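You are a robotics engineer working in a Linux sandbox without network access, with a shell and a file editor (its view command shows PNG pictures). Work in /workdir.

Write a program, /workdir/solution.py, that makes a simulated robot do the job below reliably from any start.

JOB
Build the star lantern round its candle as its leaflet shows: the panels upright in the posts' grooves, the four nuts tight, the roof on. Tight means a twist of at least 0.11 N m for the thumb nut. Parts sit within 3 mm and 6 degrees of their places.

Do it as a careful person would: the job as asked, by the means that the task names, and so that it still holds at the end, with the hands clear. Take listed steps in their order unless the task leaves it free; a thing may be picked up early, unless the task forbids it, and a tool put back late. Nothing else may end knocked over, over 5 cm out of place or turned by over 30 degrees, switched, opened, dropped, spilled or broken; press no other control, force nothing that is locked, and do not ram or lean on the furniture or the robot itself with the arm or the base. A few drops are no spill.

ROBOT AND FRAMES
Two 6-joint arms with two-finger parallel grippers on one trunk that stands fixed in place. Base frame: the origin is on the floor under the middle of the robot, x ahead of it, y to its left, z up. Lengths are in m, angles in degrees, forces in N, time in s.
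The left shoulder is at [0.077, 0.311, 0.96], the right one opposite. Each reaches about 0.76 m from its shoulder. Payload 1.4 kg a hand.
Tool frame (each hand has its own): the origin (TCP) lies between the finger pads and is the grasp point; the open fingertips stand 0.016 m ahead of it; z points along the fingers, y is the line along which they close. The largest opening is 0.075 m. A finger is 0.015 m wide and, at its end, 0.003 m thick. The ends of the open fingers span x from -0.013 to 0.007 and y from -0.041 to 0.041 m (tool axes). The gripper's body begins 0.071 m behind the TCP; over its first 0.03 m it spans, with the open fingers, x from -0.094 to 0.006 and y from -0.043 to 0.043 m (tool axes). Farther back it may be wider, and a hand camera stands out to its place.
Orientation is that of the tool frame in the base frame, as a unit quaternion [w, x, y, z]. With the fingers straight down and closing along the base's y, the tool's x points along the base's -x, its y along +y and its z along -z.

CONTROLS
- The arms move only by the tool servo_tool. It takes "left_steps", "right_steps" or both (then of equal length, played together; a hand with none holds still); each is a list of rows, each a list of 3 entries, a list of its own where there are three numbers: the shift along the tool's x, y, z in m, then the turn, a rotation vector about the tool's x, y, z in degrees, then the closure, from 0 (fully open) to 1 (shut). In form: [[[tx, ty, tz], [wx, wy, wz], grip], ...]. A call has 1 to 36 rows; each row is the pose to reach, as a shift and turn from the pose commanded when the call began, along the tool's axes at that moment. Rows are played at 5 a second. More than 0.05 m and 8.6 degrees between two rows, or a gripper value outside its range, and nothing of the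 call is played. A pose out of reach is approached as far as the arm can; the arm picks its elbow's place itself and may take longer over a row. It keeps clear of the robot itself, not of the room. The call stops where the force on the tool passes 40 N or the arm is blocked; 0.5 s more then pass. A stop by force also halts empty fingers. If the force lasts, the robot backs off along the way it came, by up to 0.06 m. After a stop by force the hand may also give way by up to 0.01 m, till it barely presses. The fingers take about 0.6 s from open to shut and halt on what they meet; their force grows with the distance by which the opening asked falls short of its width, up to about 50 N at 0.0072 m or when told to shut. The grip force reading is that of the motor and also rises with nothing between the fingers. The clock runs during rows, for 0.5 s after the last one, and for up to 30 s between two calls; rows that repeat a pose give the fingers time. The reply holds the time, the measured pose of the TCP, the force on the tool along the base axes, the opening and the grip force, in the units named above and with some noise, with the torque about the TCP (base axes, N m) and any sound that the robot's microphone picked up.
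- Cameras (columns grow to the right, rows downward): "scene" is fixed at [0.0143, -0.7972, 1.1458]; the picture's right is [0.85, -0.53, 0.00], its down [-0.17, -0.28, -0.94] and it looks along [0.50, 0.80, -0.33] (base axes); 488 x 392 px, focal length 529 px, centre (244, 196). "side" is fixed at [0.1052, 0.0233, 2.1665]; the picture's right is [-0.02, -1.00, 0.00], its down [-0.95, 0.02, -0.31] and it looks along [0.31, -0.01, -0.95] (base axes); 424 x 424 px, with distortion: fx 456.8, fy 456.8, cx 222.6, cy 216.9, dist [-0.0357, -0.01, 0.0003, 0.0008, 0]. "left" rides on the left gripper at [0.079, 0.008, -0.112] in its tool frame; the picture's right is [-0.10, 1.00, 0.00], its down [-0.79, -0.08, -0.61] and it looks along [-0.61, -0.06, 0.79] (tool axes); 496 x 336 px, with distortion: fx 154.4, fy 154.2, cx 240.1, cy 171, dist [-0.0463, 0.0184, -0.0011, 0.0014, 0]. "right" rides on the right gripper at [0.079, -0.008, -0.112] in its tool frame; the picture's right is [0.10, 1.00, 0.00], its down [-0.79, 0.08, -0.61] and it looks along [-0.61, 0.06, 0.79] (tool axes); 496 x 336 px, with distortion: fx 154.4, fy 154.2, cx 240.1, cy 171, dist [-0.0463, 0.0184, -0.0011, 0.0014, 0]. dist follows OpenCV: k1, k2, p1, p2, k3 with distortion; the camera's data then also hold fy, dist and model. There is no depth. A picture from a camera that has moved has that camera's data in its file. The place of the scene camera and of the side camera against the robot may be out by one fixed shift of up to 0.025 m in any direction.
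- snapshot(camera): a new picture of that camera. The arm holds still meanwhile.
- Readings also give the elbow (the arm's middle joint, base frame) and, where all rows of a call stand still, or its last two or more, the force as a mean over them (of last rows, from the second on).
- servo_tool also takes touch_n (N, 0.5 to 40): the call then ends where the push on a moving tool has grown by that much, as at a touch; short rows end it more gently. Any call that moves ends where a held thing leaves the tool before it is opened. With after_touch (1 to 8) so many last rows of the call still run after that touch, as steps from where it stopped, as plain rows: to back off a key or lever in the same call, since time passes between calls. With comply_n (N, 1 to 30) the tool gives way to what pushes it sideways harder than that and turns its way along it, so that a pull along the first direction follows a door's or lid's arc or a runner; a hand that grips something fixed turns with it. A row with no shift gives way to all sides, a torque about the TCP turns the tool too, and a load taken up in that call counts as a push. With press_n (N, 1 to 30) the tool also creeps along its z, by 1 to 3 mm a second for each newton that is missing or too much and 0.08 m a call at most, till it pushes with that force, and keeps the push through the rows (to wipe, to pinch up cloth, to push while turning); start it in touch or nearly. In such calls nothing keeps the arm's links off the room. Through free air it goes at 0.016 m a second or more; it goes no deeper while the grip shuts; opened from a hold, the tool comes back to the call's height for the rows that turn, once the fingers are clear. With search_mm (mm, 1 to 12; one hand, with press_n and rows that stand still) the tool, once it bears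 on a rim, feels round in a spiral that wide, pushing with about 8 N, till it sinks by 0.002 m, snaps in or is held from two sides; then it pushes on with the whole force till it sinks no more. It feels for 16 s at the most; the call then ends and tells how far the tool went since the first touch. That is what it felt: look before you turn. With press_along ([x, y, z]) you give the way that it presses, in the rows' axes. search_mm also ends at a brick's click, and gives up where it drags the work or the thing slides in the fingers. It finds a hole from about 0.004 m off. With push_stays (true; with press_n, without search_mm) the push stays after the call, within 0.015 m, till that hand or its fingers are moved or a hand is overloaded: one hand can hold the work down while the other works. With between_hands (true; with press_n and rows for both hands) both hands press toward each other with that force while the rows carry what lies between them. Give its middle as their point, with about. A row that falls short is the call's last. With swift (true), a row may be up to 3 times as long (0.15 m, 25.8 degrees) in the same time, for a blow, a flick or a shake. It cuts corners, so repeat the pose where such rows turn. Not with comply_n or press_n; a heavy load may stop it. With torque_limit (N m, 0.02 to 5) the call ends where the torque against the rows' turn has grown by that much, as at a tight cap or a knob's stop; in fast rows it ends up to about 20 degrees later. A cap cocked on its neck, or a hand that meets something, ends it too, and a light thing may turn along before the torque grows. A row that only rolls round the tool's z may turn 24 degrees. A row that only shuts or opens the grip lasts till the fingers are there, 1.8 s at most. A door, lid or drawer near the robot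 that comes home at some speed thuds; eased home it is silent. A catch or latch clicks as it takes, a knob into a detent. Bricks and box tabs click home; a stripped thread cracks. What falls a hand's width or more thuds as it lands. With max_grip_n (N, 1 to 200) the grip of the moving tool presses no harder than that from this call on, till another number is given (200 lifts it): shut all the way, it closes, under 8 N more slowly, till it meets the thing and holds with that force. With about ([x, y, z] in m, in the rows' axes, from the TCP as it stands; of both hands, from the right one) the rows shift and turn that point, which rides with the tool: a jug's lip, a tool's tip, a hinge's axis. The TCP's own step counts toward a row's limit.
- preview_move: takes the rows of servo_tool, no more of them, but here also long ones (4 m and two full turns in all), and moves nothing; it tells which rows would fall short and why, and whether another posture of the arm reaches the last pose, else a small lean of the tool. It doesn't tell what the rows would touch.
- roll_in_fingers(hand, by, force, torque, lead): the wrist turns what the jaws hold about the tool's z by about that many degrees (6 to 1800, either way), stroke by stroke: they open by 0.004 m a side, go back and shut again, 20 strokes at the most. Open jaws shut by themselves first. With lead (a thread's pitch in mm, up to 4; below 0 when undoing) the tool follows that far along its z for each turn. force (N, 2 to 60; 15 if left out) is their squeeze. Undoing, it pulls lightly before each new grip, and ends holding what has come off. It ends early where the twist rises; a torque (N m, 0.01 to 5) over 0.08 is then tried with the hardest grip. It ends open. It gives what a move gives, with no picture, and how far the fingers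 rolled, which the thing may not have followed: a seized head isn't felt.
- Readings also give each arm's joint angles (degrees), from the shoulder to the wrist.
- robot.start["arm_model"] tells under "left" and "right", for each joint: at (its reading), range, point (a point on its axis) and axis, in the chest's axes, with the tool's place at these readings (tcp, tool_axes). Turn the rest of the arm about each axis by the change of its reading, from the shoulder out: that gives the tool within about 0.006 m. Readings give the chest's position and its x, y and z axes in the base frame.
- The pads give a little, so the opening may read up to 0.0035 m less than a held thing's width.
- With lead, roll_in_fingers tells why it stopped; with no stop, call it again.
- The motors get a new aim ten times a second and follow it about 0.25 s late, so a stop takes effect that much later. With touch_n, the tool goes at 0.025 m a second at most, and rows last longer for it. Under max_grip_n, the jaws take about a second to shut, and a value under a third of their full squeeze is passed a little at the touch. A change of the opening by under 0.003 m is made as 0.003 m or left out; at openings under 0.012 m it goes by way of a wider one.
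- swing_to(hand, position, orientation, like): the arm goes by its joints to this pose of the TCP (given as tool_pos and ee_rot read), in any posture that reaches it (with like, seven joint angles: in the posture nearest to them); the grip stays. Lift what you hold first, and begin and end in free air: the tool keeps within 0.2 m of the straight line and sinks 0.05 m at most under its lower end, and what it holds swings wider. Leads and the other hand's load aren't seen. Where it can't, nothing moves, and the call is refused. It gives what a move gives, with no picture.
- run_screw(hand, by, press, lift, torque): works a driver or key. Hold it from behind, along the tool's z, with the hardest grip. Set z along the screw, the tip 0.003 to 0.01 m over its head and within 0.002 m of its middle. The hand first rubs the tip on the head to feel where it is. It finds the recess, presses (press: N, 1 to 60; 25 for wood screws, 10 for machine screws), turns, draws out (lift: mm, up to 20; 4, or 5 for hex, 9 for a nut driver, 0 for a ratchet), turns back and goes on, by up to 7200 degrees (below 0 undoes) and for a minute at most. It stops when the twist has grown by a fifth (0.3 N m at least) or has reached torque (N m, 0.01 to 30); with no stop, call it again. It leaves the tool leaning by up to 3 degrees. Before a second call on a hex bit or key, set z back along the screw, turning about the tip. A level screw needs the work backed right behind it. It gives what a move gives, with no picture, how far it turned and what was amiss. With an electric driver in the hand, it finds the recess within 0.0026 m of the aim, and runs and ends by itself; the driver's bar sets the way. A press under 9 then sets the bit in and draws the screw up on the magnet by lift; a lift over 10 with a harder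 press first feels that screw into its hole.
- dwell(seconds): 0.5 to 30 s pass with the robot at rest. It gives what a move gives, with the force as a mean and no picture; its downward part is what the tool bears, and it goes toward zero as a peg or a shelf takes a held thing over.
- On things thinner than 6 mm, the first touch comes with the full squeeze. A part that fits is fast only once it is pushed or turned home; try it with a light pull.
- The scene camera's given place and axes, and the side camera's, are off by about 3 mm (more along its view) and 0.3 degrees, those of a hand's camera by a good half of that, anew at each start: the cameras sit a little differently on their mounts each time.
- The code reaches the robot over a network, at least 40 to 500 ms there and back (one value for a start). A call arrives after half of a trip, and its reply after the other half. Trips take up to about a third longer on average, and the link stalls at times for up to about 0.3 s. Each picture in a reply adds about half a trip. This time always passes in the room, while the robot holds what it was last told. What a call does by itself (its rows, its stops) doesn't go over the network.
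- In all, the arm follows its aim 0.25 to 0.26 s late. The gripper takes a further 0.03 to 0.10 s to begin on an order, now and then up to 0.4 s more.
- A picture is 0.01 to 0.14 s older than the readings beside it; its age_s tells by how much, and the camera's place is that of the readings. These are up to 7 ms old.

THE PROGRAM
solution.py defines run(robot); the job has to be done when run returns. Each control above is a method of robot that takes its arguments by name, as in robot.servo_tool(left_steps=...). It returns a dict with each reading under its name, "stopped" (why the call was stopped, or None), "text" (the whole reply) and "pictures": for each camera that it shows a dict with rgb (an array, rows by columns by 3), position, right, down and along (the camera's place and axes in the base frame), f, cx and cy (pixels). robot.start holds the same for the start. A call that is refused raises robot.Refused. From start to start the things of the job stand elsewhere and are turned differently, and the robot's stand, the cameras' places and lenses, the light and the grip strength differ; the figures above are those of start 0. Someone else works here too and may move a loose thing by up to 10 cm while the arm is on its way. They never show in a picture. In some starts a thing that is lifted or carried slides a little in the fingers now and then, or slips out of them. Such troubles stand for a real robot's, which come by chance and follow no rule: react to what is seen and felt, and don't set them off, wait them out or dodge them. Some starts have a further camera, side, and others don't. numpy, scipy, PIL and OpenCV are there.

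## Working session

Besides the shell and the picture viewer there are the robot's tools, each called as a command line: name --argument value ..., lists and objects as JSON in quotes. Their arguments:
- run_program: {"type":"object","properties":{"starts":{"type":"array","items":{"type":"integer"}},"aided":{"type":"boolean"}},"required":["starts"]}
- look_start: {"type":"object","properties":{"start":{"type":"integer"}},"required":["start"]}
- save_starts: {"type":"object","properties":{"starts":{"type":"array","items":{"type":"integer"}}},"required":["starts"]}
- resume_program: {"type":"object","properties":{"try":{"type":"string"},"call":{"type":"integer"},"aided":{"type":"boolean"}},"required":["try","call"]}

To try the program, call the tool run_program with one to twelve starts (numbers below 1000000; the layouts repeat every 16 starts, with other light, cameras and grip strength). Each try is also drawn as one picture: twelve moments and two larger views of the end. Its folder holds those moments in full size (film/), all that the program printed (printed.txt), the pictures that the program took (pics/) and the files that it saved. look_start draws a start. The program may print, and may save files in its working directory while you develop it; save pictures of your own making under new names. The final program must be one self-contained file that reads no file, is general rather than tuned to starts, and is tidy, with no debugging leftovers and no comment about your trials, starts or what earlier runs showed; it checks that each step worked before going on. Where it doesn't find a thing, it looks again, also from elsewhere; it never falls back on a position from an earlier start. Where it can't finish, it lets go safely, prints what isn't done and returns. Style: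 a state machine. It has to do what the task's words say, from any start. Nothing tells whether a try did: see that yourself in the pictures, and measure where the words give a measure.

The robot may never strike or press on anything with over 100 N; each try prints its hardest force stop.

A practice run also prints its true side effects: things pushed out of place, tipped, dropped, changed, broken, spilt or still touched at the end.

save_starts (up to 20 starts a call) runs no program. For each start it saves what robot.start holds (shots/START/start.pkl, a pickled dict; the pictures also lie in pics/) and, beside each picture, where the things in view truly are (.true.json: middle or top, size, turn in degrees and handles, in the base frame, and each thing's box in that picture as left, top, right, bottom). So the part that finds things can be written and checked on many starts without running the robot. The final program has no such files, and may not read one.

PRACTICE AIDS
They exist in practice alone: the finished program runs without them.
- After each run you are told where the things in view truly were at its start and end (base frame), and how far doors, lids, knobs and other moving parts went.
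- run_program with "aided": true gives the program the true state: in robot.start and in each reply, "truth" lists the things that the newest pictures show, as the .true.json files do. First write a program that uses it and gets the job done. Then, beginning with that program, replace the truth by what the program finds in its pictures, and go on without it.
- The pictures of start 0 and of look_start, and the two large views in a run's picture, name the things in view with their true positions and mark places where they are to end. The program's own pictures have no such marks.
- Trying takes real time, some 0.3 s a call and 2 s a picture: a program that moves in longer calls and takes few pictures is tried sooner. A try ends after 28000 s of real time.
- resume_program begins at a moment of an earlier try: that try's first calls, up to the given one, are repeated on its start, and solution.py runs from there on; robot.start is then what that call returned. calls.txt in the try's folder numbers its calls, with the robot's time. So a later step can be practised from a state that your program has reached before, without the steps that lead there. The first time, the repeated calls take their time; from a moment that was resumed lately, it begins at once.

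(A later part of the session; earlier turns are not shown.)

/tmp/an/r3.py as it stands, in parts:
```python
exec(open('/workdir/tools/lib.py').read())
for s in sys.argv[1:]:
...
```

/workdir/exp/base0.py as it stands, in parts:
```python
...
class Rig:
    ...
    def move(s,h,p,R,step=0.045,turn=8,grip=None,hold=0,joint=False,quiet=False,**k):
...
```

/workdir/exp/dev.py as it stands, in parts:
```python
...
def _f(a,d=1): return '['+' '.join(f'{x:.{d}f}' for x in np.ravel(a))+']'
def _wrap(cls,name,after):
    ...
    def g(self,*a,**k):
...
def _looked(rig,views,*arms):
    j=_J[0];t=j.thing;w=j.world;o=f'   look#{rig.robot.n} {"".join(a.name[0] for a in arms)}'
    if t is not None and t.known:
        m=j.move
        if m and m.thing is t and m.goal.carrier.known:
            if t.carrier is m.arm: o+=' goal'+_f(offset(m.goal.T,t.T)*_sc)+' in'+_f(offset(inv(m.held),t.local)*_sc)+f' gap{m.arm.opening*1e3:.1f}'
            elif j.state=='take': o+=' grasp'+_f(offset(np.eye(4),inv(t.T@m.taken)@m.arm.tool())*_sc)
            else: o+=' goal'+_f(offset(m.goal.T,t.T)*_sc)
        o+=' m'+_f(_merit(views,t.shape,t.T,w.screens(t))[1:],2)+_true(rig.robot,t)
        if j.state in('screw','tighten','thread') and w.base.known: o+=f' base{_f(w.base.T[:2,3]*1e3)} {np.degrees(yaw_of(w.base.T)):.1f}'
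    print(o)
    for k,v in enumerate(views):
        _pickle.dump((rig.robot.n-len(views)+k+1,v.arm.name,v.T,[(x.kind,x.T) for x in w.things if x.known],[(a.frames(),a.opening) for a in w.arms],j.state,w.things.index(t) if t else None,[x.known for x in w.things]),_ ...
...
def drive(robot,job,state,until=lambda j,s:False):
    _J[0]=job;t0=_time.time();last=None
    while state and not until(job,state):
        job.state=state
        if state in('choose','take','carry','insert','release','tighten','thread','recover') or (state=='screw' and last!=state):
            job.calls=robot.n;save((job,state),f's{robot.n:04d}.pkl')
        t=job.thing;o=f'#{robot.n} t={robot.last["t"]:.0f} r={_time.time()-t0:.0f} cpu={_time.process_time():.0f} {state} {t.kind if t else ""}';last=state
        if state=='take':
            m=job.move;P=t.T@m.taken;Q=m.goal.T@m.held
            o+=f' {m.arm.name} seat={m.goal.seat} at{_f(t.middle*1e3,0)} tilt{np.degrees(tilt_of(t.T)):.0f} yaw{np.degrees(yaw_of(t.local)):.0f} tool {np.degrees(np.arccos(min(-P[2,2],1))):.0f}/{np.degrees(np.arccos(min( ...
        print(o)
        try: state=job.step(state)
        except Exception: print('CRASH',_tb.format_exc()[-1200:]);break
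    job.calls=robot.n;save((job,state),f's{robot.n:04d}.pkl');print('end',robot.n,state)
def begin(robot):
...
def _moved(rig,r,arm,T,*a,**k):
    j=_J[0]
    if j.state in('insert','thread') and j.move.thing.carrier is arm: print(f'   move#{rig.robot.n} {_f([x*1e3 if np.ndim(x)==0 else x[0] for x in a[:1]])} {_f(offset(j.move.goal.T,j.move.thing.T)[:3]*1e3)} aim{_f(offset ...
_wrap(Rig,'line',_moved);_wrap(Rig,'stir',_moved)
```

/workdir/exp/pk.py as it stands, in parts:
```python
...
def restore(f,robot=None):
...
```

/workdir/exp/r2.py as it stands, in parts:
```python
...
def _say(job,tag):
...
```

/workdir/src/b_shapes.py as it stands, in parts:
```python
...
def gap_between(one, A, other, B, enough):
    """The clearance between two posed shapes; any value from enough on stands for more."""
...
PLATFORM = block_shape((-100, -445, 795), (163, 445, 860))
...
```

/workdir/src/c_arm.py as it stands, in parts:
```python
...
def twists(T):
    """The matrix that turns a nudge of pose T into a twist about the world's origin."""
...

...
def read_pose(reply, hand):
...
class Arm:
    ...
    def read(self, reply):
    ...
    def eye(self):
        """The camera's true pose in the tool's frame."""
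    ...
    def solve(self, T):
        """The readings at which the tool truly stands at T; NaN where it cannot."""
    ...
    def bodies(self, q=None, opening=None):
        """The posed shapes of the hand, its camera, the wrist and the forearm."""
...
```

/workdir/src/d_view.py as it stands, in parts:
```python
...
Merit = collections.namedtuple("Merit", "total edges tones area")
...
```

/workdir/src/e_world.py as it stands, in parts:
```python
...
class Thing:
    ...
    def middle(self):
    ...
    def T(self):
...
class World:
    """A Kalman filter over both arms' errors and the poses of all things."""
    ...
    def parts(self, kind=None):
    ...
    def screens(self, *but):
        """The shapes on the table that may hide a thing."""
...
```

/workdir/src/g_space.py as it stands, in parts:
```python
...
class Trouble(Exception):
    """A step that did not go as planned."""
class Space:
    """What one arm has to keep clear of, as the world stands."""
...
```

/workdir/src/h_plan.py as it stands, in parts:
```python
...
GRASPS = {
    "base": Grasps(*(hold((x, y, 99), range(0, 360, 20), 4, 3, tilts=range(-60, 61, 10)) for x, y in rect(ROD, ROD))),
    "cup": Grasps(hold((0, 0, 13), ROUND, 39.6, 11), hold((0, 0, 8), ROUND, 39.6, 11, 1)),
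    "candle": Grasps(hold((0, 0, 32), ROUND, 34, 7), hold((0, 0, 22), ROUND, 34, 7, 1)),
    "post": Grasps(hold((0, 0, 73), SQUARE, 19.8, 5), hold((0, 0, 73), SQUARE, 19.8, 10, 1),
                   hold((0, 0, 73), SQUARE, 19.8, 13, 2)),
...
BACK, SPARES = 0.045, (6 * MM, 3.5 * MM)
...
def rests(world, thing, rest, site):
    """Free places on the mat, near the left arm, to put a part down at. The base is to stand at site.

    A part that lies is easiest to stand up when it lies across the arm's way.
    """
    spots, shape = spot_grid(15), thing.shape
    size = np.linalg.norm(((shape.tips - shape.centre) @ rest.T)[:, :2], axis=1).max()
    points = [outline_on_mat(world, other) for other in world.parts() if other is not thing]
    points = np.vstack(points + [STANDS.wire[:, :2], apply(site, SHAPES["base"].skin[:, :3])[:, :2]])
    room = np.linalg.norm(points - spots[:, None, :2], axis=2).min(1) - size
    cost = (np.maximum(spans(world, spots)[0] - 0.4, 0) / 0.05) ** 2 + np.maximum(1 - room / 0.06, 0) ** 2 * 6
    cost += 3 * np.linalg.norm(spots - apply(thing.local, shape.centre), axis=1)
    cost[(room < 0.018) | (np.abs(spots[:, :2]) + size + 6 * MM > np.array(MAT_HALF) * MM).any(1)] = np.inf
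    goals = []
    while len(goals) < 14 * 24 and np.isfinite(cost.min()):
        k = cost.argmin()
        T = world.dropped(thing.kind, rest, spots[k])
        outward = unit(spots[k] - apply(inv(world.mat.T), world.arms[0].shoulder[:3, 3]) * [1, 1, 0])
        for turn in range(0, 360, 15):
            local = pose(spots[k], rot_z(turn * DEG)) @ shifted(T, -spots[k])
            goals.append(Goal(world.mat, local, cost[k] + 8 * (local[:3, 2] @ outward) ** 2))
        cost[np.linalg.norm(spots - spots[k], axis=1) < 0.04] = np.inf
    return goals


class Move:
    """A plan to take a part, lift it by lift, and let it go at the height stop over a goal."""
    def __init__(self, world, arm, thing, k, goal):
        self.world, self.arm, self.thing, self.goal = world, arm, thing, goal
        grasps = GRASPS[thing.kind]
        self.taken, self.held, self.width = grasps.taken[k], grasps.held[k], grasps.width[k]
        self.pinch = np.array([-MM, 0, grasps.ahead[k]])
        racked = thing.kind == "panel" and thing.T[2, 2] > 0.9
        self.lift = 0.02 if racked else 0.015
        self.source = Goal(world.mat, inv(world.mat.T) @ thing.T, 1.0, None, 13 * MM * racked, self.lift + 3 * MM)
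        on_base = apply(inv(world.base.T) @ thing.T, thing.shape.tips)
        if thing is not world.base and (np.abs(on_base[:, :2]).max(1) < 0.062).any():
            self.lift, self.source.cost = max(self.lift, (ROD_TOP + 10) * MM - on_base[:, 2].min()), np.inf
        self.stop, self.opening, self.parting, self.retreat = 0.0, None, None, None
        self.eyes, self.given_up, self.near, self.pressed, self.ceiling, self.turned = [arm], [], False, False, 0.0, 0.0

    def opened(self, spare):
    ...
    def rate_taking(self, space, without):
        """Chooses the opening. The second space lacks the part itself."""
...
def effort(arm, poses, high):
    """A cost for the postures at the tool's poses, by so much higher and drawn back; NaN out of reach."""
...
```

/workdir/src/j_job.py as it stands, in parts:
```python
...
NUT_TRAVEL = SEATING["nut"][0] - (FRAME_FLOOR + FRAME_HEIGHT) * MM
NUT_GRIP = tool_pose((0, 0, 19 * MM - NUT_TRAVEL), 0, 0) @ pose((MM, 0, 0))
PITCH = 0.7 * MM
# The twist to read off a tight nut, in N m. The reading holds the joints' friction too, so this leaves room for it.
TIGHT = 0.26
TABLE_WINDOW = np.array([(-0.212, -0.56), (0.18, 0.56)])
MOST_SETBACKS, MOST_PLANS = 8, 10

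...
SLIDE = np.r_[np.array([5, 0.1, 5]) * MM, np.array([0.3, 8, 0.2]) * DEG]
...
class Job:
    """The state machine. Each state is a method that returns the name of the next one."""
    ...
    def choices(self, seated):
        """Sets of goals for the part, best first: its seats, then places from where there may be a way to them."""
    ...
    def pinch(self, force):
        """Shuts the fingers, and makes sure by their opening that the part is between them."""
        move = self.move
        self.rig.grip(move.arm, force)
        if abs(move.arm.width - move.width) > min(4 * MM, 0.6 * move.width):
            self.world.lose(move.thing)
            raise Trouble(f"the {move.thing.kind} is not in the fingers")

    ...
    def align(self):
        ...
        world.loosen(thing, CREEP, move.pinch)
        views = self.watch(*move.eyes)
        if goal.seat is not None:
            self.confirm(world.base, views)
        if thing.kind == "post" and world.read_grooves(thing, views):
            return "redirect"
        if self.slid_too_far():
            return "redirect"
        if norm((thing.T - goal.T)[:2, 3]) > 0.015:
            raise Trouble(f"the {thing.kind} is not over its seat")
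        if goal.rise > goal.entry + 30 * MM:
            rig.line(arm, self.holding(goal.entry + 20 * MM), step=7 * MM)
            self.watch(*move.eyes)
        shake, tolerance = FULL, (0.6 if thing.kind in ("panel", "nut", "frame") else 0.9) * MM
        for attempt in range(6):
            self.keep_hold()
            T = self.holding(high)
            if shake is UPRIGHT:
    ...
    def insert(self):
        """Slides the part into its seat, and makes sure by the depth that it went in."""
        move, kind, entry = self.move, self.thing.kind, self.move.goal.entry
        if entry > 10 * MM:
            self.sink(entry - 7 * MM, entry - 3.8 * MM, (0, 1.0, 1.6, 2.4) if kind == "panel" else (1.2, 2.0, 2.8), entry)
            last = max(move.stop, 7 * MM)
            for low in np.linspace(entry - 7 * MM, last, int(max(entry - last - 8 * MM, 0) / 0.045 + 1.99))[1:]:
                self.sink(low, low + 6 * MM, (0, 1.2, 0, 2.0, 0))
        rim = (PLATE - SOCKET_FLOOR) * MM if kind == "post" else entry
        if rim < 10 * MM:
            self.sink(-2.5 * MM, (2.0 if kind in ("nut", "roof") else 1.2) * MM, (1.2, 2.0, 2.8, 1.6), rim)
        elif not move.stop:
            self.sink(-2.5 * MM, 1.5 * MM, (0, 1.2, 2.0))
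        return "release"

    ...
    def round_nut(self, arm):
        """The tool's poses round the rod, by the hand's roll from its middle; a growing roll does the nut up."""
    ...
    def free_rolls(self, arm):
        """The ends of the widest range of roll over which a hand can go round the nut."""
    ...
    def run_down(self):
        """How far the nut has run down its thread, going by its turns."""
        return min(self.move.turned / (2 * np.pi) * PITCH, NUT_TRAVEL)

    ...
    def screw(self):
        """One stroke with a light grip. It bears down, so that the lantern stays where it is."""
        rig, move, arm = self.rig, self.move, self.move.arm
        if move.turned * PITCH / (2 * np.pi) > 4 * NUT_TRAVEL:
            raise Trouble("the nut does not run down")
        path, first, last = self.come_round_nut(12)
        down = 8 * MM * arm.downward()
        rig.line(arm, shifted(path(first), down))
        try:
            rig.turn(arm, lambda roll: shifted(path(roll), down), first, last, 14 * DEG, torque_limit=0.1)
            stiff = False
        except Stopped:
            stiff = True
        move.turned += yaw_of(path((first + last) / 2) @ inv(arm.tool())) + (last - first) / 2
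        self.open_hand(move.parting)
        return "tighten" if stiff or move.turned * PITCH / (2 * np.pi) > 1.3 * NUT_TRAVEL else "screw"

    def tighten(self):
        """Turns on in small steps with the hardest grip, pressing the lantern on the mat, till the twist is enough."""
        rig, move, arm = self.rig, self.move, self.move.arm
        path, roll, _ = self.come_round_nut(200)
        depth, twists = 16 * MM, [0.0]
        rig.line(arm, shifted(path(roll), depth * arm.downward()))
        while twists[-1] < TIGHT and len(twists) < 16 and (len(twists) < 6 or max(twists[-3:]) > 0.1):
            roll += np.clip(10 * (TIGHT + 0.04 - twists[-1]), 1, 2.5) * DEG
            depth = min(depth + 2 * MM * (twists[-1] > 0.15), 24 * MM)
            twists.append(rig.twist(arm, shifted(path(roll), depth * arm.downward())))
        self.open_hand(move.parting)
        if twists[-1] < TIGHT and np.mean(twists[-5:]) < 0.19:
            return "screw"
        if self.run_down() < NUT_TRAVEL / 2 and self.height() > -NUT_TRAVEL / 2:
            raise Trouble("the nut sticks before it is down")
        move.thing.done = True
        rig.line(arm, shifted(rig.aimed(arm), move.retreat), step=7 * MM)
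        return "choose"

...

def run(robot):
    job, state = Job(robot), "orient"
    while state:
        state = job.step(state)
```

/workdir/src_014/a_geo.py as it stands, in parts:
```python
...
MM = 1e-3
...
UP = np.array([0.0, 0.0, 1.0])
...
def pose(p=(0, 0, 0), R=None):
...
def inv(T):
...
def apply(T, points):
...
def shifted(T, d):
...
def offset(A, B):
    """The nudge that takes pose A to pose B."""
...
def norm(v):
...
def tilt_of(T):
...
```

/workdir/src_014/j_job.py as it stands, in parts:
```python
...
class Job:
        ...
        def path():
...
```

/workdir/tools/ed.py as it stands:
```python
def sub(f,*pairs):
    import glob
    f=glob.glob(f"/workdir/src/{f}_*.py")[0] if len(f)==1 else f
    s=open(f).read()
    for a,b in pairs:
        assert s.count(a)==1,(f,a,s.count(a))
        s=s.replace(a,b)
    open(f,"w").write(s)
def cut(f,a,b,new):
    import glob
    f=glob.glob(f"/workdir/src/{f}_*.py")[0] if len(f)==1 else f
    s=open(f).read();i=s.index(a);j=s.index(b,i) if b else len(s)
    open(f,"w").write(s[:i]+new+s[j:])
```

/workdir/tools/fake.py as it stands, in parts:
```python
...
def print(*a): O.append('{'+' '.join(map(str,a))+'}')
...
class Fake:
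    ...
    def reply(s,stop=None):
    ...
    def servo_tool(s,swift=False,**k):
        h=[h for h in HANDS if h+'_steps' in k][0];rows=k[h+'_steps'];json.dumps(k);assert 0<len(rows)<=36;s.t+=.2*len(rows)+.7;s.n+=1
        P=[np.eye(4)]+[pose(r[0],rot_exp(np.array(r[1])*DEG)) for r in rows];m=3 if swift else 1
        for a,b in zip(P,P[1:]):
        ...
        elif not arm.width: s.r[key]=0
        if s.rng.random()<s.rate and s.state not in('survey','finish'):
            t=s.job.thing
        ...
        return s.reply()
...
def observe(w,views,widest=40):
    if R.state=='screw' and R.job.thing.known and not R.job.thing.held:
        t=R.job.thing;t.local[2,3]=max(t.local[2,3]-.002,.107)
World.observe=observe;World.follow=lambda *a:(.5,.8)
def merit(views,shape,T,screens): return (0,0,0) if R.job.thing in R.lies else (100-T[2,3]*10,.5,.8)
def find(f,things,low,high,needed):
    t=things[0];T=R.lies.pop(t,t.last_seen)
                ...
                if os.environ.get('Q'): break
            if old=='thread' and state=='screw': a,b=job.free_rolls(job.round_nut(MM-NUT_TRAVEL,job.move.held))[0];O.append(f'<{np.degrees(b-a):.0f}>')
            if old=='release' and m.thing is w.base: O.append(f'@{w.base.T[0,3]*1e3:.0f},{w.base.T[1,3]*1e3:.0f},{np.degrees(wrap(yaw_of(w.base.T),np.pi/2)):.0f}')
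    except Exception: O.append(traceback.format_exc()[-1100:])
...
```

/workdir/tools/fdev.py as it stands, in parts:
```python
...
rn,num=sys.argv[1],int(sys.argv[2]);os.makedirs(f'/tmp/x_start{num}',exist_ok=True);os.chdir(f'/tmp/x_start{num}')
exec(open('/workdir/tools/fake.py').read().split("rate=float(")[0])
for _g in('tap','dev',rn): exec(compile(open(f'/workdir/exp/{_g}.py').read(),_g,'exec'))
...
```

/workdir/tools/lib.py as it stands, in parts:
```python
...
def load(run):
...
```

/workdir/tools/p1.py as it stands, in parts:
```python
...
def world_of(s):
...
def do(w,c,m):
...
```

```bash
cd /workdir && cat > /tmp/an/ed6.py <<'EOF'
import sys;sys.path.insert(0,'/workdir/tools')
from ed import sub,cut
sub('h',('spots - apply(thing.local, shape.centre), axis=1)','spots - apply(inv(world.mat.T), thing.middle), axis=1)'),
('''        self.eyes, self.given_up, self.near, self.pressed, self.ceiling, self.turned = [arm], [], False, False, 0.0, 0.0
''','''        self.eyes, self.given_up, self.near, self.pressed, self.ceiling = [arm], [], False, False, 0.0
        self.turned, self.slack_tries = 0.0, 0
'''))
sub('j',('''        move = self.move
        for goals in itertools.chain(self.choices(seated=not move.given_up), [[move.source]]):
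''','''        move = self.move
        move.thing.plans += 1
        seated = not move.given_up and move.thing.plans <= MOST_PLANS
        for goals in itertools.chain(self.choices(seated), [[move.source]]):
'''),
('MOST_SETBACKS, MOST_PLANS = 8, 10','MOST_SETBACKS, MOST_PLANS = 8, 14'),
('[:2, 3]) > 0.015:\n            raise Trouble(f"the {thing.kind} is not over','[:2, 3]) > 0.025:\n            raise Trouble(f"the {thing.kind} is not over'),
('entry - last - 8 * MM','entry - last - 10 * MM'),
('''        if move.turned * PITCH / (2 * np.pi) > 4 * NUT_TRAVEL:
            raise Trouble("the nut does not run down")
''',''),
('''        if twists[-1] < TIGHT and np.mean(twists[-5:]) < 0.19:
            return "screw"
''','''        if twists[-1] < TIGHT and np.mean(twists[-5:]) < 0.19:
            move.slack_tries += 1
            if move.slack_tries > 6:
                raise Trouble("the nut does not get tight")
            return "screw"
'''),
('PITCH = 0.7 * MM\n','LEAD = 0.7 * MM / (2 * np.pi)\n'),
('min(self.move.turned / (2 * np.pi) * PITCH, NUT_TRAVEL)','min(self.move.turned * LEAD, NUT_TRAVEL)'),
('move.turned * PITCH / (2 * np.pi) > 1.3','move.turned * LEAD > 1.3'))
sub('/workdir/tools/fake.py',('''    if R.state=='screw' and R.job.thing.known and not R.job.thing.held:
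        t=R.job.thing;t.local[2,3]=max(t.local[2,3]-.002,.107)
World.observe=observe;World.follow=lambda *a:(.5,.8)
def merit(views,shape,T,screens): return (0,0,0) if R.job.thing in R.lies else (100-T[2,3]*10,.5,.8)
''','''    pass
def _rg(w,post,views): post.votes=np.array([9.,9,0,0]);return False
World.observe=observe;World.follow=lambda *a:Merit(50,.5,.8,500);World.read_grooves=_rg
def merit(views,shape,T,screens): return Merit(0,0,0,500) if R.job.thing in R.lies else Merit(100-T[2,3]*10,.5,.8,500)
'''),
('''        if s.rng.random()<s.rate and''','''        if mv: s.r[h+'_moment']=[0,0,.3*(mv.turned*LEAD>=NUT_TRAVEL)]
        if 'torque_limit' in k and mv.turned*LEAD>=NUT_TRAVEL: return s.reply('torque')
        if s.rng.random()<s.rate and'''),
('''            if old=='thread' and state=='screw': a,b=job.free_rolls(job.round_nut(MM-NUT_TRAVEL,job.move.held))[0];O.append(f'<{np.degrees(b-a):.0f}>')
''','''            if old=='mount' and state=='screw': a,b=job.free_rolls(job.move.arm);O.append(f'<{job.move.arm.name[0]}{np.degrees(b-a):.0f}>')
            if old=='redirect' and state=='carry': O.append(f'>{job.move.goal.seat}')
'''))
sub('/workdir/exp/dev.py',('''w.screens(t))[1:],2)''','''w.screens(t))[1:],2)+(f' v{_f(t.votes)}' if t.kind=='post' and j.state in('take','align') else '')'''),
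("('screw','tighten','thread') and w.base.known","('screw','tighten') and w.base.known"),
("('choose','take','carry','insert','release','tighten','thread','recover') or (state=='screw' and last!=state)","('choose','take','carry','align','insert','release','tighten','mount','recover')"),
("        print(o)\n        try:","        if state in('screw','tighten'): o+=f' {job.move.arm.name} turned{np.degrees(job.move.turned):.0f}'\n        if state=='plan' and t.kind=='post': o+=' v'+_f(t.votes)\n        if state=='carry': o+=f' seat={job.move.goal.seat}'\n        print(o)\n        try:"),
("j.state in('insert','thread') and","j.state in('insert','lift') and"))
open('/workdir/exp/dev.py','a').write('''def _say(rig,tag,arm):
    r=rig.robot.last;lag=offset(arm.aim,read_pose(r,arm.name))*_sc
    print(f'     {tag}#{rig.robot.n} stop={r["stopped"]} M{_f(r[arm.name+"_moment"],2)} F{_f(r[arm.name+"_contact_force"],0)} roll{np.degrees(arm.q[5]):.1f} lag{_f(lag)} gap{arm.opening*1e3:.1f}')
_wrap(Rig,'twist',lambda rig,r,arm,T:_say(rig,'twist',arm))
_oh=Job.open_hand
def _open_hand(job,opening):
    if job.state=='screw': _say(job.rig,'turn',job.move.arm)
    _oh(job,opening)
Job.open_hand=_open_hand
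_fo=World.follow
def _follow(w,thing,views,dev):
    A=thing.T@pose(thing.shape.centre);r=_fo(w,thing,views,dev);d=offset(A,thing.T@pose(thing.shape.centre))*_sc
    if norm(d)>1e-6 or (dev is not SLIDE and r.edges<.3): print(f'   follow {thing.kind} {_f(d)} m{_f(r,2)}')
    return r
World.follow=_follow
''')
open('/workdir/exp/r3.py','w').write('''def run(robot):
    robot,job,state=begin(robot);drive(robot,job,state)
''')
EOF
python /tmp/an/ed6.py; export OMP_NUM_THREADS=1 OPENBLAS_NUM_THREADS=1; (timeout 560 python tools/fake.py 0 0 1 2 3 4 5 6 7 > /tmp/an/fa.txt 2>&1 &) ; timeout 560 python tools/fake.py 0 8 9 10 11 12 13 14 15 > /tmp/an/fb.txt 2>&1; sleep 5; cat /tmp/an/fa.txt /tmp/an/fb.txt
```

```text
0 nut~L(0/0) base~R(10/10) @415,124,-0 cup0L(18/18) cand0L(6/6) post0L(6/6) post1L(12/12) post3L(24/24) post2L(24/24) pane0L(0/0) pane3L(7/6)s3 pane2L(18/18)E34 pane1L(30/30)E35 fram0R(24/24) nut0L(0/0) <l228> nut1R(12/12) <l228> nut2R(24/24) <l228> nut3L(54/54) <l228> roof0R(17/30) {the lantern is built} | t=2072 n=934 cpu=34 mem=209
1 base~L(10/10) @418,139,2 cup0L(18/18) cand0L(6/6) post0L(0/0) post1L(0/0) post3L(18/18) post2L(18/18) pane0L(0/0) pane2L(12/12) pane3L(31/30)s6 pane1L(30/30)E35 fram0R(24/24) nut0L(0/0) <l228> nut1L(0/0) <l228> nut2L(6/6) <l228> nut3L(12/12) <l228> roof0R(30/30) {the lantern is built} | t=1988 n=904 cpu=22 mem=209
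2 base~L(0/0) @365,18,-0 cup0L(18/18) cand~L(37/54) cand0L(6/6) post3L(0/0) post0L(6/6) post2L(12/12) post1L(18/18) pane2L(6/6) pane3L(6/6) pane0L(12/12) pane1L(13/12)s6 fram0R(0/0) nut0R(0/0) <l228> nut1R(0/0) <r228> nut3R(0/0) <l228> nut2R(12/12) <l228> roof0R(6/6) {the lantern is built} | t=2103 n=937 cpu=32 mem=210
3 cup~L(24/0) base~L(10/10) @367,67,1 cup0L(18/18) cand0L(6/6) post3L(0/0) post0L(6/6) post2L(12/12) post1L(12/12) pane3L(0/0) pane2L(0/0) pane0L(6/6) pane1L(8/6)s6 fram0R(6/6) nut0R(0/0) <l228> nut1R(6/6) <l228> nut3R(12/12) <l228> nut2R(18/18) <l228> roof0R(12/12) {the lantern is built} | t=2027 n=927 cpu=30 mem=211
4 cand~L(0/0) base~L(0/0) @411,127,0 cup0L(18/18) cand0L(6/6) post1L(0/0) post2L(0/0) post0L(18/18) post3L(18/18) pane1L(0/0) pane3L(12/12) pane0L(25/24)s6 pane2L(30/30)E35 fram0R(24/24) nut0L(0/0) <l228> nut1L(12/12) <l228> nut2R(12/12) <l228> nut3L(24/24) <l228> roof0R(30/30) {the lantern is built} | t=2062 n=932 cpu=30 mem=211
5 cup~L(0/0) cand~L(0/0) nut~L(17/18) base~L(0/0) @415,136,-0 cup0L(18/18) cand0L(6/6) post0L(0/0) post1L(0/0) post3L(18/18) post2L(18/18) pane0L(0/0) pane2L(12/12) pane3L(31/30)s6 pane1L(30/30)E35 fram0R(24/24) nut1L(0/0) <l228> nut0L(0/0) <l228> nut3L(12/12) <l228> nut2R(24/24) <l228> roof0L(30/30) {the lantern is built} | t=2164 n=976 cpu=35 mem=216
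6 cand~L(0/0) base~L(20/20) @415,138,0 cup0L(18/18) cand0L(6/6) post1L(0/0) post2L(6/6) post0L(18/18) post3L(24/24) pane1L(0/0) pane0L(7/6)s3 pane3L(18/18)E34 pane2L(30/30)E35 fram0R(24/24) nut0L(0/0) <l228> nut1L(0/0) <l228> nut2R(12/12) <l228> nut3R(24/24) <l228> roof0R(30/30) {the lantern is built} | t=2037 n=927 cpu=31 mem=216
7 cand~L(0/0) nut~L(0/0) base~L(10/10) @380,79,-16 cup0L(18/18) cand0L(6/6) post2L(0/0) post3L(0/0) post1L(12/12) post0L(18/18) pane2L(0/0) pane1L(6/6) pane3L(7/6)s3 pane0L(24/24)E35 fram0R(6/6) nut1L(0/0) <l228> nut3R(0/0) <l228> nut0R(6/6) <l228> nut2R(18/18) <l228> roof0R(18/18) {the lantern is built} | t=2110 n=954 cpu=44 mem=216
8 base~R(0/0) @357,22,-0 cup0L(9/18) cand0R(6/6) post1L(0/0) post2R(12/12) post0L(18/18) post3L(24/24) pane0L(6/6) pane1L(6/6) pane2L(12/12) pane3L(19/18)s6 fram0R(0/0) nut0L(0/0) <l228> nut1R(0/0) <l228> nut2R(0/0) <l228> nut3R(0/0) <r228> roof0R(6/6) {the lantern is built} | t=1951 n=910 cpu=27 mem=119
9 base~L(0/0) @412,120,-1 cup0L(18/18) cand0L(6/6) post1L(6/6) post2L(12/12) post0L(24/24) post3L(24/24) pane1L(0/0) pane0L(7/6)s3 pane3L(18/18)E34 pane2L(30/30)E35 fram0R(18/18) nut1L(12/12) <l228> nut2R(12/12) <l228> nut3R(24/24) <l228> nut0L(60/60) <l228> roof0R(30/30) {the lantern is built} | t=2002 n=910 cpu=23 mem=128
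10 cup~L(0/0) cand~L(0/0) base~L(10/10) @409,128,1 cup0L(18/18) cand0L(6/6) post0L(0/0) post3L(0/0) post~L(18/18) post1L(6/6) post2L(18/18) pane0L(0/0) pane3L(0/0) pane2L(13/12)s6 pane1L(30/30)E35 fram0R(18/18) nut1L(0/0) <l228> nut0L(12/12) <l228> nut2R(24/24) <l228> nut3R(36/36) <l228> roof0R(30/30) {the lantern is built} | t=2150 n=981 cpu=30 mem=223
11 cup~L(0/0) base~L(0/0) @265,12,-0 cup0L(18/18) cand0R(6/6) post0L(0/0) post3L(0/0) post2L(0/0) post1L(6/6) pane3L(0/0) pane2L(0/0) pane1L(6/6) pane0L(6/6) fram0R(0/0) nut0L(0/0) <l228> nut3L(0/0) <l228> {setback in plan: no way to move the nut} [0] {setback in plan: no way to move the nut} [1] nut1L(0/0) <l228> {setback in plan: no way to move the nut} [2] {setback in plan: no way to move the nut} [3] {setback in plan: no way to move the nut} [4] {setback in plan: no way to move the nut} [5] {setback in plan: no way to move the nut} [6] {setback in plan: no way to move the nut} [7] {setback in plan: no way to move the nut} [8] {not done: 1 nut, 1 roof} | t=1789 n=819 cpu=183 mem=230
12 base~R(0/0) @359,-7,1 cup0L(18/18) cand0L(6/6) post0L(0/0) post1L(12/12) post3L(12/12) post2L(18/18) pane0L(6/6) pane3L(6/6) pane2L(12/12) pane1L(19/18)s6 fram0R(0/0) nut1L(0/0) <l228> nut2R(0/0) <r228> nut0R(0/0) <l228> nut3R(12/12) <l228> roof0R(0/0) {the lantern is built} | t=1967 n=907 cpu=31 mem=230
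13 nut~L(0/0) nut~L(0/0) base~R(0/0) @365,62,0 cup0R(18/18) cand0L(6/6) post0L(0/0) post1L(6/6) post3L(12/12) post2L(18/18) pane0L(0/0) pane3L(0/0) pane1L(7/6)s3 pane2L(19/18)s6 fram0R(6/6) nut1L(0/0) <l228> nut0L(0/0) <l228> nut2R(6/6) <l228> nut3R(24/24) <l228> roof0R(12/12) {the lantern is built} | t=2075 n=956 cpu=38 mem=230
14 cand~L(0/0) base~R(10/10) @407,130,0 cup0L(18/18) cand0L(6/6) post2L(6/6) post3L(12/12) post1L(24/24) post0L(24/24) pane2L(0/0) pane0L(6/6) pane1L(6/0)s6 pane3L(30/30)E35 fram0R(24/24) nut3R(12/12) <l228> nut0R(24/24) <l228> nut2R(24/24) <l228> nut~R(0/0) nut1L(0/0) <l228> roof0R(30/30) {the lantern is built} | t=2105 n=959 cpu=35 mem=230
15 base~L(20/20) @419,151,1 cup0L(18/18) cand0L(6/6) post0L(0/0) post1L(12/12) post3L(24/24) post2L(30/30) pane0L(0/0) pane3L(7/6)s3 pane2L(24/24)E35 pane1L(30/30)E35 fram0R(30/30) nut0L(0/0) <l228> nut1R(18/18) <l228> nut2R(30/30) <l228> nut~R(24/41) nut3L(1/24) <l228> roof0R(30/30) {the lantern is built} | t=2039 n=925 cpu=34 mem=230
```

```bash
cd /workdir && export OMP_NUM_THREADS=1 OPENBLAS_NUM_THREADS=1; cat > /tmp/an/f1.py <<'EOF'
exec(open('/workdir/tools/p1.py').read().split("def do(")[0])
job,state=restore(sys.argv[1]);w=job.world
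print(state,w.base.T[:3,3],w.mat.T[:3,3])
for t in w.parts():
    if t.kind in('nut','roof'): print(t.kind,t.middle.round(3),apply(inv(w.base.T),t.middle).round(3),t.seat,t is job.thing,round(np.degrees(tilt_of(t.T))))
w0=world_of(11);print([(t.kind,t.middle.round(3)) for t in w0.parts() if t.kind in('nut','base','cup','candle','roof')])
EOF
python /tmp/an/f1.py /tmp/fk11_2.pkl
```

```text
plan [0.265 0.012 0.748] [0.385 0.17  0.749]
roof [ 0.339 -0.186  0.771] [ 0.074 -0.198  0.023] None False 0
nut [ 0.186 -0.11   0.748] [-0.079 -0.122  0.   ] None True 0
nut [ 0.307 -0.03   0.863] [ 0.042 -0.042  0.115] 1 False 0
nut [0.223 0.054 0.863] [-0.042  0.042  0.115] 3 False 0
nut [ 0.223 -0.03   0.863] [-0.042 -0.042  0.115] 0 False 0
[('base', array([0.422, 0.205, 0.807])), ('cup', array([ 0.307, -0.001,  0.757])), ('candle', array([0.254, 0.115, 0.774])), ('roof', array([ 0.339, -0.186,  0.771])), ('nut', array([ 0.186, -0.11 ,  0.748])), ('nut', array([ 0.274, -0.102,  0.757])), ('nut', array([0.384, 0.057, 0.757]))]
```

```bash
cd /workdir && export OMP_NUM_THREADS=1 OPENBLAS_NUM_THREADS=1; cat >> /tmp/an/f1.py <<'EOF'
t=job.thing;g=GRASPS['nut']
for arm in w.arms:
    first=g.cost+effort(arm,t.T@g.taken,.015);print(arm.name,np.isfinite(first).sum())
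    sp=(Space(w,arm,alone=True),Space(w,arm,[t],alone=True));n=0
    for r,k in enumerate(np.argsort(first)[:np.isfinite(first).sum()]):
        m=Move(w,arm,t,k,None);c=m.rate_taking(*sp)
        if np.isfinite(c):
            T=t.T@m.taken;print(r,first[k].round(1),c.round(1),T[:3,2].round(2),T[:3,0].round(2),np.degrees(arm.solve(T)).round());n+=1
            if n>5: break
EOF
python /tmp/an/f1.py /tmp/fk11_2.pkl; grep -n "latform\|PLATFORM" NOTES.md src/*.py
```

```text
plan [0.265 0.012 0.748] [0.385 0.17  0.749]
roof [ 0.339 -0.186  0.771] [ 0.074 -0.198  0.023] None False 0
nut [ 0.186 -0.11   0.748] [-0.079 -0.122  0.   ] None True 0
nut [ 0.307 -0.03   0.863] [ 0.042 -0.042  0.115] 1 False 0
nut [0.223 0.054 0.863] [-0.042  0.042  0.115] 3 False 0
nut [ 0.223 -0.03   0.863] [-0.042 -0.042  0.115] 0 False 0
[('base', array([0.422, 0.205, 0.807])), ('cup', array([ 0.307, -0.001,  0.757])), ('candle', array([0.254, 0.115, 0.774])), ('roof', array([ 0.339, -0.186,  0.771])), ('nut', array([ 0.186, -0.11 ,  0.748])), ('nut', array([ 0.274, -0.102,  0.757])), ('nut', array([0.384, 0.057, 0.757]))]
left 1195
right 1416
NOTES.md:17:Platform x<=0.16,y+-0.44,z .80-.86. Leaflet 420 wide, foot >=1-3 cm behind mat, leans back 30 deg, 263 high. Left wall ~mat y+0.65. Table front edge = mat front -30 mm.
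src/b_shapes.py:283:PLATFORM = block_shape((-100, -445, 795), (163, 445, 860))
src/e_world.py:133:        return screens + [(STANDS, self.mat.T, 0.0), (self.mat.shape, self.mat.T, -2 * MM), (PLATFORM, np.eye(4), 0.01)]
src/g_space.py:19:        self.solids += [(ROOM, mat, 0.012), (PLATFORM, np.eye(4), 0.02)]
```

look_start --start 11

```text
t: 0.0
left_tool_pos: [0.2768, 0.3631, 1.0254]
left_ee_rot: [-0.003, 0.004, 1.0, 0.0]
left_contact_force: [-0.5, -0.5, 0.2]
left_moment: [-0.01, -0.04, 0.0]
left_finger_gap: 0.075
left_grip_force: 0.1
left_joint angles: [-13.5, 0.1, 0.0, 94.2, 85.9, 90.0, -14.0]
left_elbow: [0.0799, 0.3051, 1.2241]
right_tool_pos: [0.2725, -0.0066, 0.9721]
right_ee_rot: [-0.001, -0.002, 1.0, 0.003]
right_contact_force: [0.2, 0.3, -0.5]
right_moment: [0.0, -0.02, 0.01]
right_finger_gap: 0.075
right_grip_force: 0.1
right_joint angles: [48.7, 26.3, 0.0, 73.8, 79.6, 89.7, 48.5]
right_elbow: [0.1501, -0.1969, 1.1971]
chest position: [0.0002, -0.0003, 0.96]
chest axes: [[1.0, 0.0, 0.0], [0.0, 1.0, 0.0], [0.0, 0.0, 1.0]]
pictures: runs/015_start11/pics/000_scene.png, runs/015_start11/pics/000_right.png, runs/015_start11/pics/000_left.png, runs/015_start11/pics/000_side.png
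```

View /workdir/runs/015_start11/pics/000_scene.png

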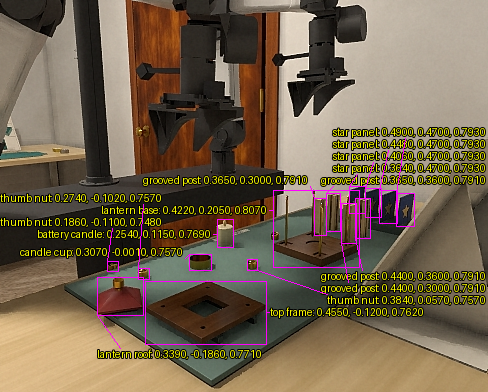

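View /workdir/runs/015_start11/pics/000_side.png

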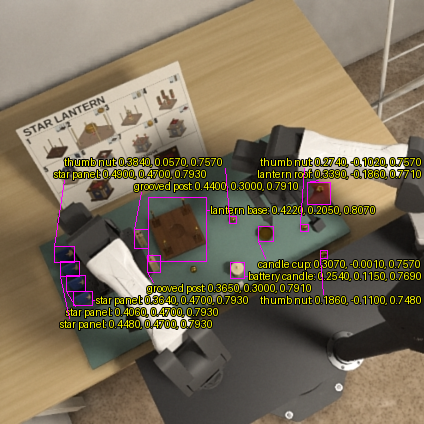

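```bash
cd /workdir; python - <<'EOF'
import json,glob
for s in range(16):
    T={}
    for f in glob.glob(f'/workdir/shots/{s}/pics/*.true.json'):
        for t in json.load(open(f))['things']: T[(t['name'],tuple(t['centre']))]=t
    print(s,[(t['name'][-5:],[round(x*1e3) for x in t['centre']],t['tilt']) for t in T.values() if t['centre'][0]<.25 or t['tilt']>3])
EOF
```

```text
0 [(' roof', [430, -422, 769], 14)]
1 []
2 [('andle', [615, 444, 756], 90)]
3 [('e cup', [299, 91, 755], 24)]
4 []
5 [('b nut', [343, 143, 751], 35)]
6 []
7 []
8 [('e cup', [411, 253, 756], 27)]
9 []
10 []
11 [('b nut', [186, -110, 748], 0)]
12 []
13 []
14 []
15 [('b nut', [403, -438, 748], 90)]
```

```bash
cd /workdir && export OMP_NUM_THREADS=1 OPENBLAS_NUM_THREADS=1; cat > /tmp/an/f2.py <<'EOF'
exec(open('/workdir/tools/p1.py').read().split("def do(")[0])
job,state=restore('/tmp/fk11_2.pkl');w=job.world
t=job.thing;g=GRASPS['nut']
for away in (0,1):
  if away: w.base.local=shifted(w.base.local,[.15,.1,0])
  for arm in w.arms:
    first=g.cost+effort(arm,t.T@g.taken,.015)
    sp=Space(w,arm,alone=True);sp.solids[-1]=(PLATFORM,np.eye(4),-.2);R=[]
    for r,k in enumerate(np.argsort(first)[:np.isfinite(first).sum()]):
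        T=t.T@g.taken[k];pg=min(gap_between(PLATFORM,np.eye(4),*b,.05) for X in (T,shifted(T,-T[:3,2]*BACK),shifted(T,UP*.015)) for b in arm.bodies(arm.solve(X),.024))
        if pg<.006: continue
        m=Move(w,arm,t,k,None);c=m.rate_taking(sp,(lambda s:(s.solids.__setitem__(-1,(PLATFORM,np.eye(4),-.2)),s)[1])(Space(w,arm,[t],alone=True)))
        if np.isfinite(c): R.append((round(pg*1e3,1),r,first[k].round(1),c.round(1),T[:3,2].round(2),T[:3,0].round(2),np.degrees(arm.solve(T)).round()))
    print(away,arm.name,len(R))
    for x in sorted(R,key=lambda x:-x[0])[:6]: print('  ',*x)
EOF
python /tmp/an/f2.py
```

```text
0 left 46
   19.8 387 2.2 0.5 [-0.41  0.03 -0.91] [-0.91  0.06  0.41] [-60.  68.  58.  68.  20. -54.]
   19.8 773 4.5 0.5 [-0.5  -0.05 -0.87] [-0.86 -0.09  0.5 ] [-58.  66.  63.  65.  27. -60.]
   19.4 367 2.0 0.9 [-0.4  -0.04 -0.91] [-0.91 -0.1   0.41] [-59.  62.  69.  59.  22. -63.]
   19.3 752 4.2 0.2 [-0.41  0.03 -0.91] [-0.91  0.06  0.41] [-60.  68.  58.  69.  20. -54.]
   19.2 302 1.5 0.3 [-0.31  0.02 -0.95] [-0.95  0.07  0.31] [-62.  63.  65.  62.  15. -57.]
   19.0 116 0.5 1.0 [-0.31  0.02 -0.95] [-0.95  0.07  0.31] [-62.  63.  65.  61.  15. -57.]
0 right 59
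   20.5 968 4.9 0.6 [-0.59  0.04 -0.81] [-0.81  0.06  0.59] [ 34.  47. 112.  51. -21.  32.]
   19.8 415 1.9 0.6 [-0.41  0.03 -0.91] [-0.91  0.06  0.41] [ 37.  37. 122.  40. -16.  39.]
   19.8 878 4.4 0.3 [-0.5   0.03 -0.87] [-0.86  0.06  0.5 ] [ 36.  42. 117.  46. -19.  36.]
   19.3 807 3.9 0.3 [-0.41  0.03 -0.91] [-0.91  0.06  0.41] [ 37.  36. 122.  40. -16.  39.]
   19.3 981 5.0 0.6 [-0.57  0.14 -0.81] [-0.78  0.2   0.59] [ 31.  44. 117.  46. -24.  39.]
   19.2 344 1.5 0.3 [-0.31  0.02 -0.95] [-0.95  0.07  0.31] [ 40.  32. 127.  35. -12.  42.]
1 left 80
   20.1 977 6.3 0.6 [-0.58 -0.06 -0.81] [-0.8  -0.08  0.59] [-56.  71.  57.  71.  31. -57.]
   19.8 387 2.2 0.5 [-0.41  0.03 -0.91] [-0.91  0.06  0.41] [-60.  68.  58.  68.  20. -54.]
   19.8 773 4.5 0.3 [-0.5  -0.05 -0.87] [-0.86 -0.09  0.5 ] [-58.  66.  63.  65.  27. -60.]
   19.4 367 2.0 0.5 [-0.4  -0.04 -0.91] [-0.91 -0.1   0.41] [-59.  62.  69.  59.  22. -63.]
   19.3 752 4.2 0.2 [-0.41  0.03 -0.91] [-0.91  0.06  0.41] [-60.  68.  58.  69.  20. -54.]
   19.2 302 1.5 0.3 [-0.31  0.02 -0.95] [-0.95  0.07  0.31] [-62.  63.  65.  62.  15. -57.]
1 right 99
   20.5 968 4.9 0.6 [-0.59  0.04 -0.81] [-0.81  0.06  0.59] [ 34.  47. 112.  51. -21.  32.]
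   20.1 958 4.9 0.6 [-0.58 -0.06 -0.81] [-0.8  -0.08  0.59] [ 38.  49. 107.  56. -18.  26.]
   19.8 415 1.9 0.5 [-0.41  0.03 -0.91] [-0.91  0.06  0.41] [ 37.  37. 122.  40. -16.  39.]
   19.8 871 4.3 0.3 [-0.5  -0.05 -0.87] [-0.86 -0.09  0.5 ] [ 39.  44. 112.  50. -16.  29.]
   19.8 878 4.4 0.3 [-0.5   0.03 -0.87] [-0.86  0.06  0.5 ] [ 36.  42. 117.  46. -19.  36.]
   19.4 411 1.9 0.5 [-0.4  -0.04 -0.91] [-0.91 -0.1   0.41] [ 40.  39. 118.  43. -13.  32.]
```

```bash
cd /workdir && sed -i 's/(PLATFORM, np.eye(4), 0.02)\]/(PLATFORM, np.eye(4), 0.012)]/' src/g_space.py && export OMP_NUM_THREADS=1 OPENBLAS_NUM_THREADS=1; (timeout 570 python tools/fake.py 0.02 16 17 18 19 20 21 22 23 > /tmp/an/fa.txt 2>&1 &) ; (python tools/fake.py 0 11; timeout 530 python tools/fake.py 0.02 24 25 26 27 28 29 30 31) > /tmp/an/fb.txt 2>&1; sleep 5; cat /tmp/an/fa.txt /tmp/an/fb.txt | sed 's/{setback in /{/g; s/: stop}/}/g; s/STOP //g'
```

```text
16 nut~L(0/0) base~R(10/10) @415,124,-0 cup0L(18/18) {inspect} cand0L(6/6) post0L(6/6) post1L(12/12) post3L(24/24) post2L(24/24) pane0L(0/0) {release} pane3L(7/6)s3 {inspect} pane2L(18/18)E34 pane1L(30/30)E35 {release} fram0R(24/24) nut0L(0/0) <l228> nut1R(12/12) <l228> {screw} <l228> {screw} <l228> nut2R(24/24) {release} <l228> {screw} <l228> {screw} <l228> {screw} {recover} <l228> nut3L(54/54) SLIP tilt180 {lift: slip} nut~R(0/0) nut~L(0/0) SLIP tilt180 {lift: slip} {inspect} nut~L(0/0) nut~L(0/0) nut~L(0/0) nut~L(0/0) nut~L(0/0) nut~L(0/0) nut~L(0/0) nut~L(0/0) nut~L(0/0) nut~L(0/0) nut~L(0/0) {not done: 1 nut, 1 roof} | t=2454 n=1148 cpu=195 mem=215
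17 base~L(10/10) {put} >None @418,139,2 cup0L(18/18) {take} cup0L(18/18) cand0L(6/6) SLIP tilt0 {carry: slip} cand0L(6/6) {take} cand0L(6/6) {inspect} post0L(0/0) {take} post0L(0/0) post3L(18/18) post2L(18/18) SLIP tilt0 {lift: slip} post2L(24/24) {take} post2L(12/12) {release} post~L(24/24) post1L(0/0) pane0L(0/0) pane2L(12/12) pane3L(31/30)s6 {take} pane1L(24/24)E35 pane3L(30/30)E35 fram0R(24/24) {inspect} nut0L(0/0) <l228> {screw} <l228> {tighten} <l228> nut1L(0/0) <l228> {screw} <l228> {inspect} nut2L(6/6) <l228> nut3L(12/12) <l228> roof0R(30/30) {the lantern is built} | t=2292 n=1036 cpu=39 mem=215
18 base~L(0/0) @365,18,-0 cup0L(18/18) {align} >0 cand~L(37/54) SLIP tilt90 {lift: slip} cand~L(26/66) cand0L(6/6) post3L(0/0) post0L(6/6) post2L(12/12) post1L(18/18) {take} post1L(42/42) pane2L(6/6) pane3L(6/6) SLIP tilt90 {lift: slip} {plan: no way to move the panel} [4] pane3L(6/6) {take} pane3L(6/6) pane0L(13/12)s6 {inspect} {plan: no way to move the panel} [7] {plan: no way to move the panel} [8] {plan: no way to move the panel} [9] {plan: no way to move the panel} [10] {plan: no way to move the panel} [11] {plan: no way to move the panel} [12] {not done: 1 panel, 1 frame, 4 nut, 1 roof} | t=988 n=459 cpu=31 mem=215
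11 cup~L(0/0) base~L(0/0) @265,12,-0 cup0L(18/18) cand0R(6/6) post0L(0/0) post3L(0/0) post2L(0/0) post1L(6/6) pane3L(0/0) pane2L(0/0) pane1L(6/6) pane0L(6/6) fram0R(0/0) nut0L(0/0) <l228> nut3L(0/0) <l228> nut1R(12/12) <l228> nut2L(0/0) <l228> roof0R(0/0) {the lantern is built} | t=2051 n=936 cpu=37 mem=204
24 base~R(0/0) @357,22,-0 cup0L(9/18) cand0R(6/6) post1L(0/0) post2R(12/12) post0L(18/18) post3L(24/24) pane0L(6/6) pane1L(6/6) pane2L(12/12) pane3L(19/18)s6 SLIP tilt90 {insert: slip} {plan: no way to move the panel} [1] {plan: no way to move the panel} [2] {plan: no way to move the panel} [3] {plan: no way to move the panel} [4] {plan: no way to move the panel} [5] {plan: no way to move the panel} [6] {plan: no way to move the panel} [7] {plan: no way to move the panel} [8] {not done: 1 panel, 1 frame, 4 nut, 1 roof} | t=897 n=424 cpu=25 mem=209
25 {inspect} base~L(0/0) {take} base~L(10/10) @412,120,-1 cup0L(18/18) {release} cand0L(0/0) post2L(6/6) post3L(12/12) {take} post0L(12/12) post1L(24/24) post~L(24/24) post3L(0/0) pane2L(0/0) {take} {inspect} pane2L(3/0)s3 pane0L(18/18)E34 pane3L(30/30)E35 pane1L(6/6) fram0R(18/18) nut2L(12/12) {insert} >2 <l228> {tighten} <l228> nut3R(12/12) <l228> nut0R(24/24) <l228> nut1L(60/60) <l228> {screw} <l228> {screw} <l228> roof0R(30/30) {the lantern is built} | t=2302 n=1040 cpu=37 mem=223
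26 cup~L(0/0) cand~L(0/0) base~L(10/10) @409,128,1 cup0L(18/18) cand0L(6/6) {take} cand0L(6/6) post0L(0/0) post3L(0/0) SLIP tilt90 {lift: slip} post~L(24/66) post1L(6/6) post3L(18/18) post2L(18/18) pane0L(0/0) SLIP tilt90 {align: slip} {plan: no way to move the panel} [3] pane0L(0/0) pane3L(6/0)s6 pane2L(30/30)E35 {plan: no way to move the panel} [4] {plan: no way to move the panel} [5] {plan: no way to move the panel} [6] {plan: no way to move the panel} [7] {plan: no way to move the panel} [8] {plan: no way to move the panel} [9] {plan: no way to move the panel} [10] {not done: 1 panel, 1 frame, 4 nut, 1 roof} | t=1091 n=511 cpu=30 mem=223
27 cup~L(0/0) {take} cup~L(0/0) base~L(0/0) {take} base~L(0/0) {put} >None @265,12,-0 cup0L(18/18) cand0R(6/6) post0L(0/0) {carry} >0 post3L(0/0) post2L(6/6) {carry} >2 SLIP tilt90 {align: slip} {search} post1L(0/0) post~R(24/24) post~L(48/42) post2L(6/6) pane0L(0/0) SLIP tilt90 {align: slip} {plan: no way to move the panel} [8] pane0L(0/0) pane3L(0/0) {inspect} pane2L(6/6) {release} {plan: no way to move the panel} [11] {plan: no way to move the panel} [12] {plan: no way to move the panel} [13] {plan: no way to move the panel} [14] {plan: no way to move the panel} [15] {plan: no way to move the panel} [16] {plan: no way to move the panel} [17] {not done: 1 panel, 1 frame, 4 nut, 1 roof} | t=1221 n=555 cpu=37 mem=223
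28 base~R(0/0) @359,-7,1 cup0L(18/18) {take} cup0R(18/18) cand0L(6/6) post0L(0/0) post1L(12/12) post3L(12/12) post2L(18/18) pane0L(6/6) pane3L(6/6) pane2L(12/12) {release} pane1L(19/18)s6 SLIP tilt90 {insert: slip} {plan: no way to move the panel} [3] {plan: no way to move the panel} [4] {plan: no way to move the panel} [5] {plan: no way to move the panel} [6] {plan: no way to move the panel} [7] {plan: no way to move the panel} [8] {plan: no way to move the panel} [9] {plan: no way to move the panel} [10] {not done: 1 panel, 1 frame, 4 nut, 1 roof} | t=920 n=435 cpu=31 mem=223
29 nut~L(0/0) nut~L(0/0) base~R(0/0) @365,62,0 cup0R(18/18) cand0L(6/6) post0L(0/0) post1L(6/6) post3L(12/12) post2L(18/18) SLIP tilt90 {insert: slip} post~L(18/72) post2L(12/12) pane0L(0/0) SLIP tilt90 {lift: slip} pane0L(0/0) pane3L(0/0) pane1L(19/18)s6 {plan: no way to move the panel} [2] {plan: no way to move the panel} [3] {plan: no way to move the panel} [4] {plan: no way to move the panel} [5] {plan: no way to move the panel} [6] {plan: no way to move the panel} [7] {plan: no way to move the panel} [8] {plan: no way to move the panel} [9] {not done: 1 panel, 1 frame, 4 nut, 1 roof} | t=1128 n=515 cpu=36 mem=227
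30 cand~L(0/0) base~R(10/10) @407,130,0 cup0L(18/18) cand0L(6/6) post2L(6/6) post3L(12/12) post1L(24/24) post0L(24/24) {carry} >0 SLIP tilt0 {insert: slip} post~L(12/12) post0L(12/12) {inspect} pane2L(0/0) pane0L(6/6) {lift} >0 SLIP tilt90 {insert: slip} pane0L(8/6)s6 pane3L(30/30)E35 SLIP tilt90 {insert: slip} {plan: no way to move the panel} [6] {plan: no way to move the panel} [7] {plan: no way to move the panel} [8] {plan: no way to move the panel} [9] {plan: no way to move the panel} [10] {plan: no way to move the panel} [11] {plan: no way to move the panel} [12] {plan: no way to move the panel} [13] {plan: no way to move the panel} [14] {plan: no way to move the panel} [15] {plan: no way to move the panel} [16] {plan: no way to move the panel} [17] {plan: no way to move the panel} [18] {plan: no way to move the panel} [19] {not done: 2 panel, 1 frame, 4 nut, 1 roof} | t=1210 n=541 cpu=29 mem=227
31 base~L(20/20) @419,151,1 cup0L(18/18) {take} cup0L(18/18) cand0L(6/6) post0L(0/0) post1L(12/12) post3L(24/24) {take} {recover} post3L(30/30) post~L(48/48) post2L(6/6) {take} post2L(12/12) pane0L(0/0) pane3L(7/6)s3 pane2L(24/24)E35 {take} pane2L(48/48)E37 pane1L(30/30)E35 SLIP tilt90 {lift: slip} {plan: no way to move the panel} [6] {plan: no way to move the panel} [7] {plan: no way to move the panel} [8] {plan: no way to move the panel} [9] {plan: no way to move the panel} [10] {plan: no way to move the panel} [11] {plan: no way to move the panel} [12] {plan: no way to move the panel} [13] {not done: 1 panel, 1 frame, 4 nut, 1 roof} | t=1034 n=466 cpu=23 mem=227
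```

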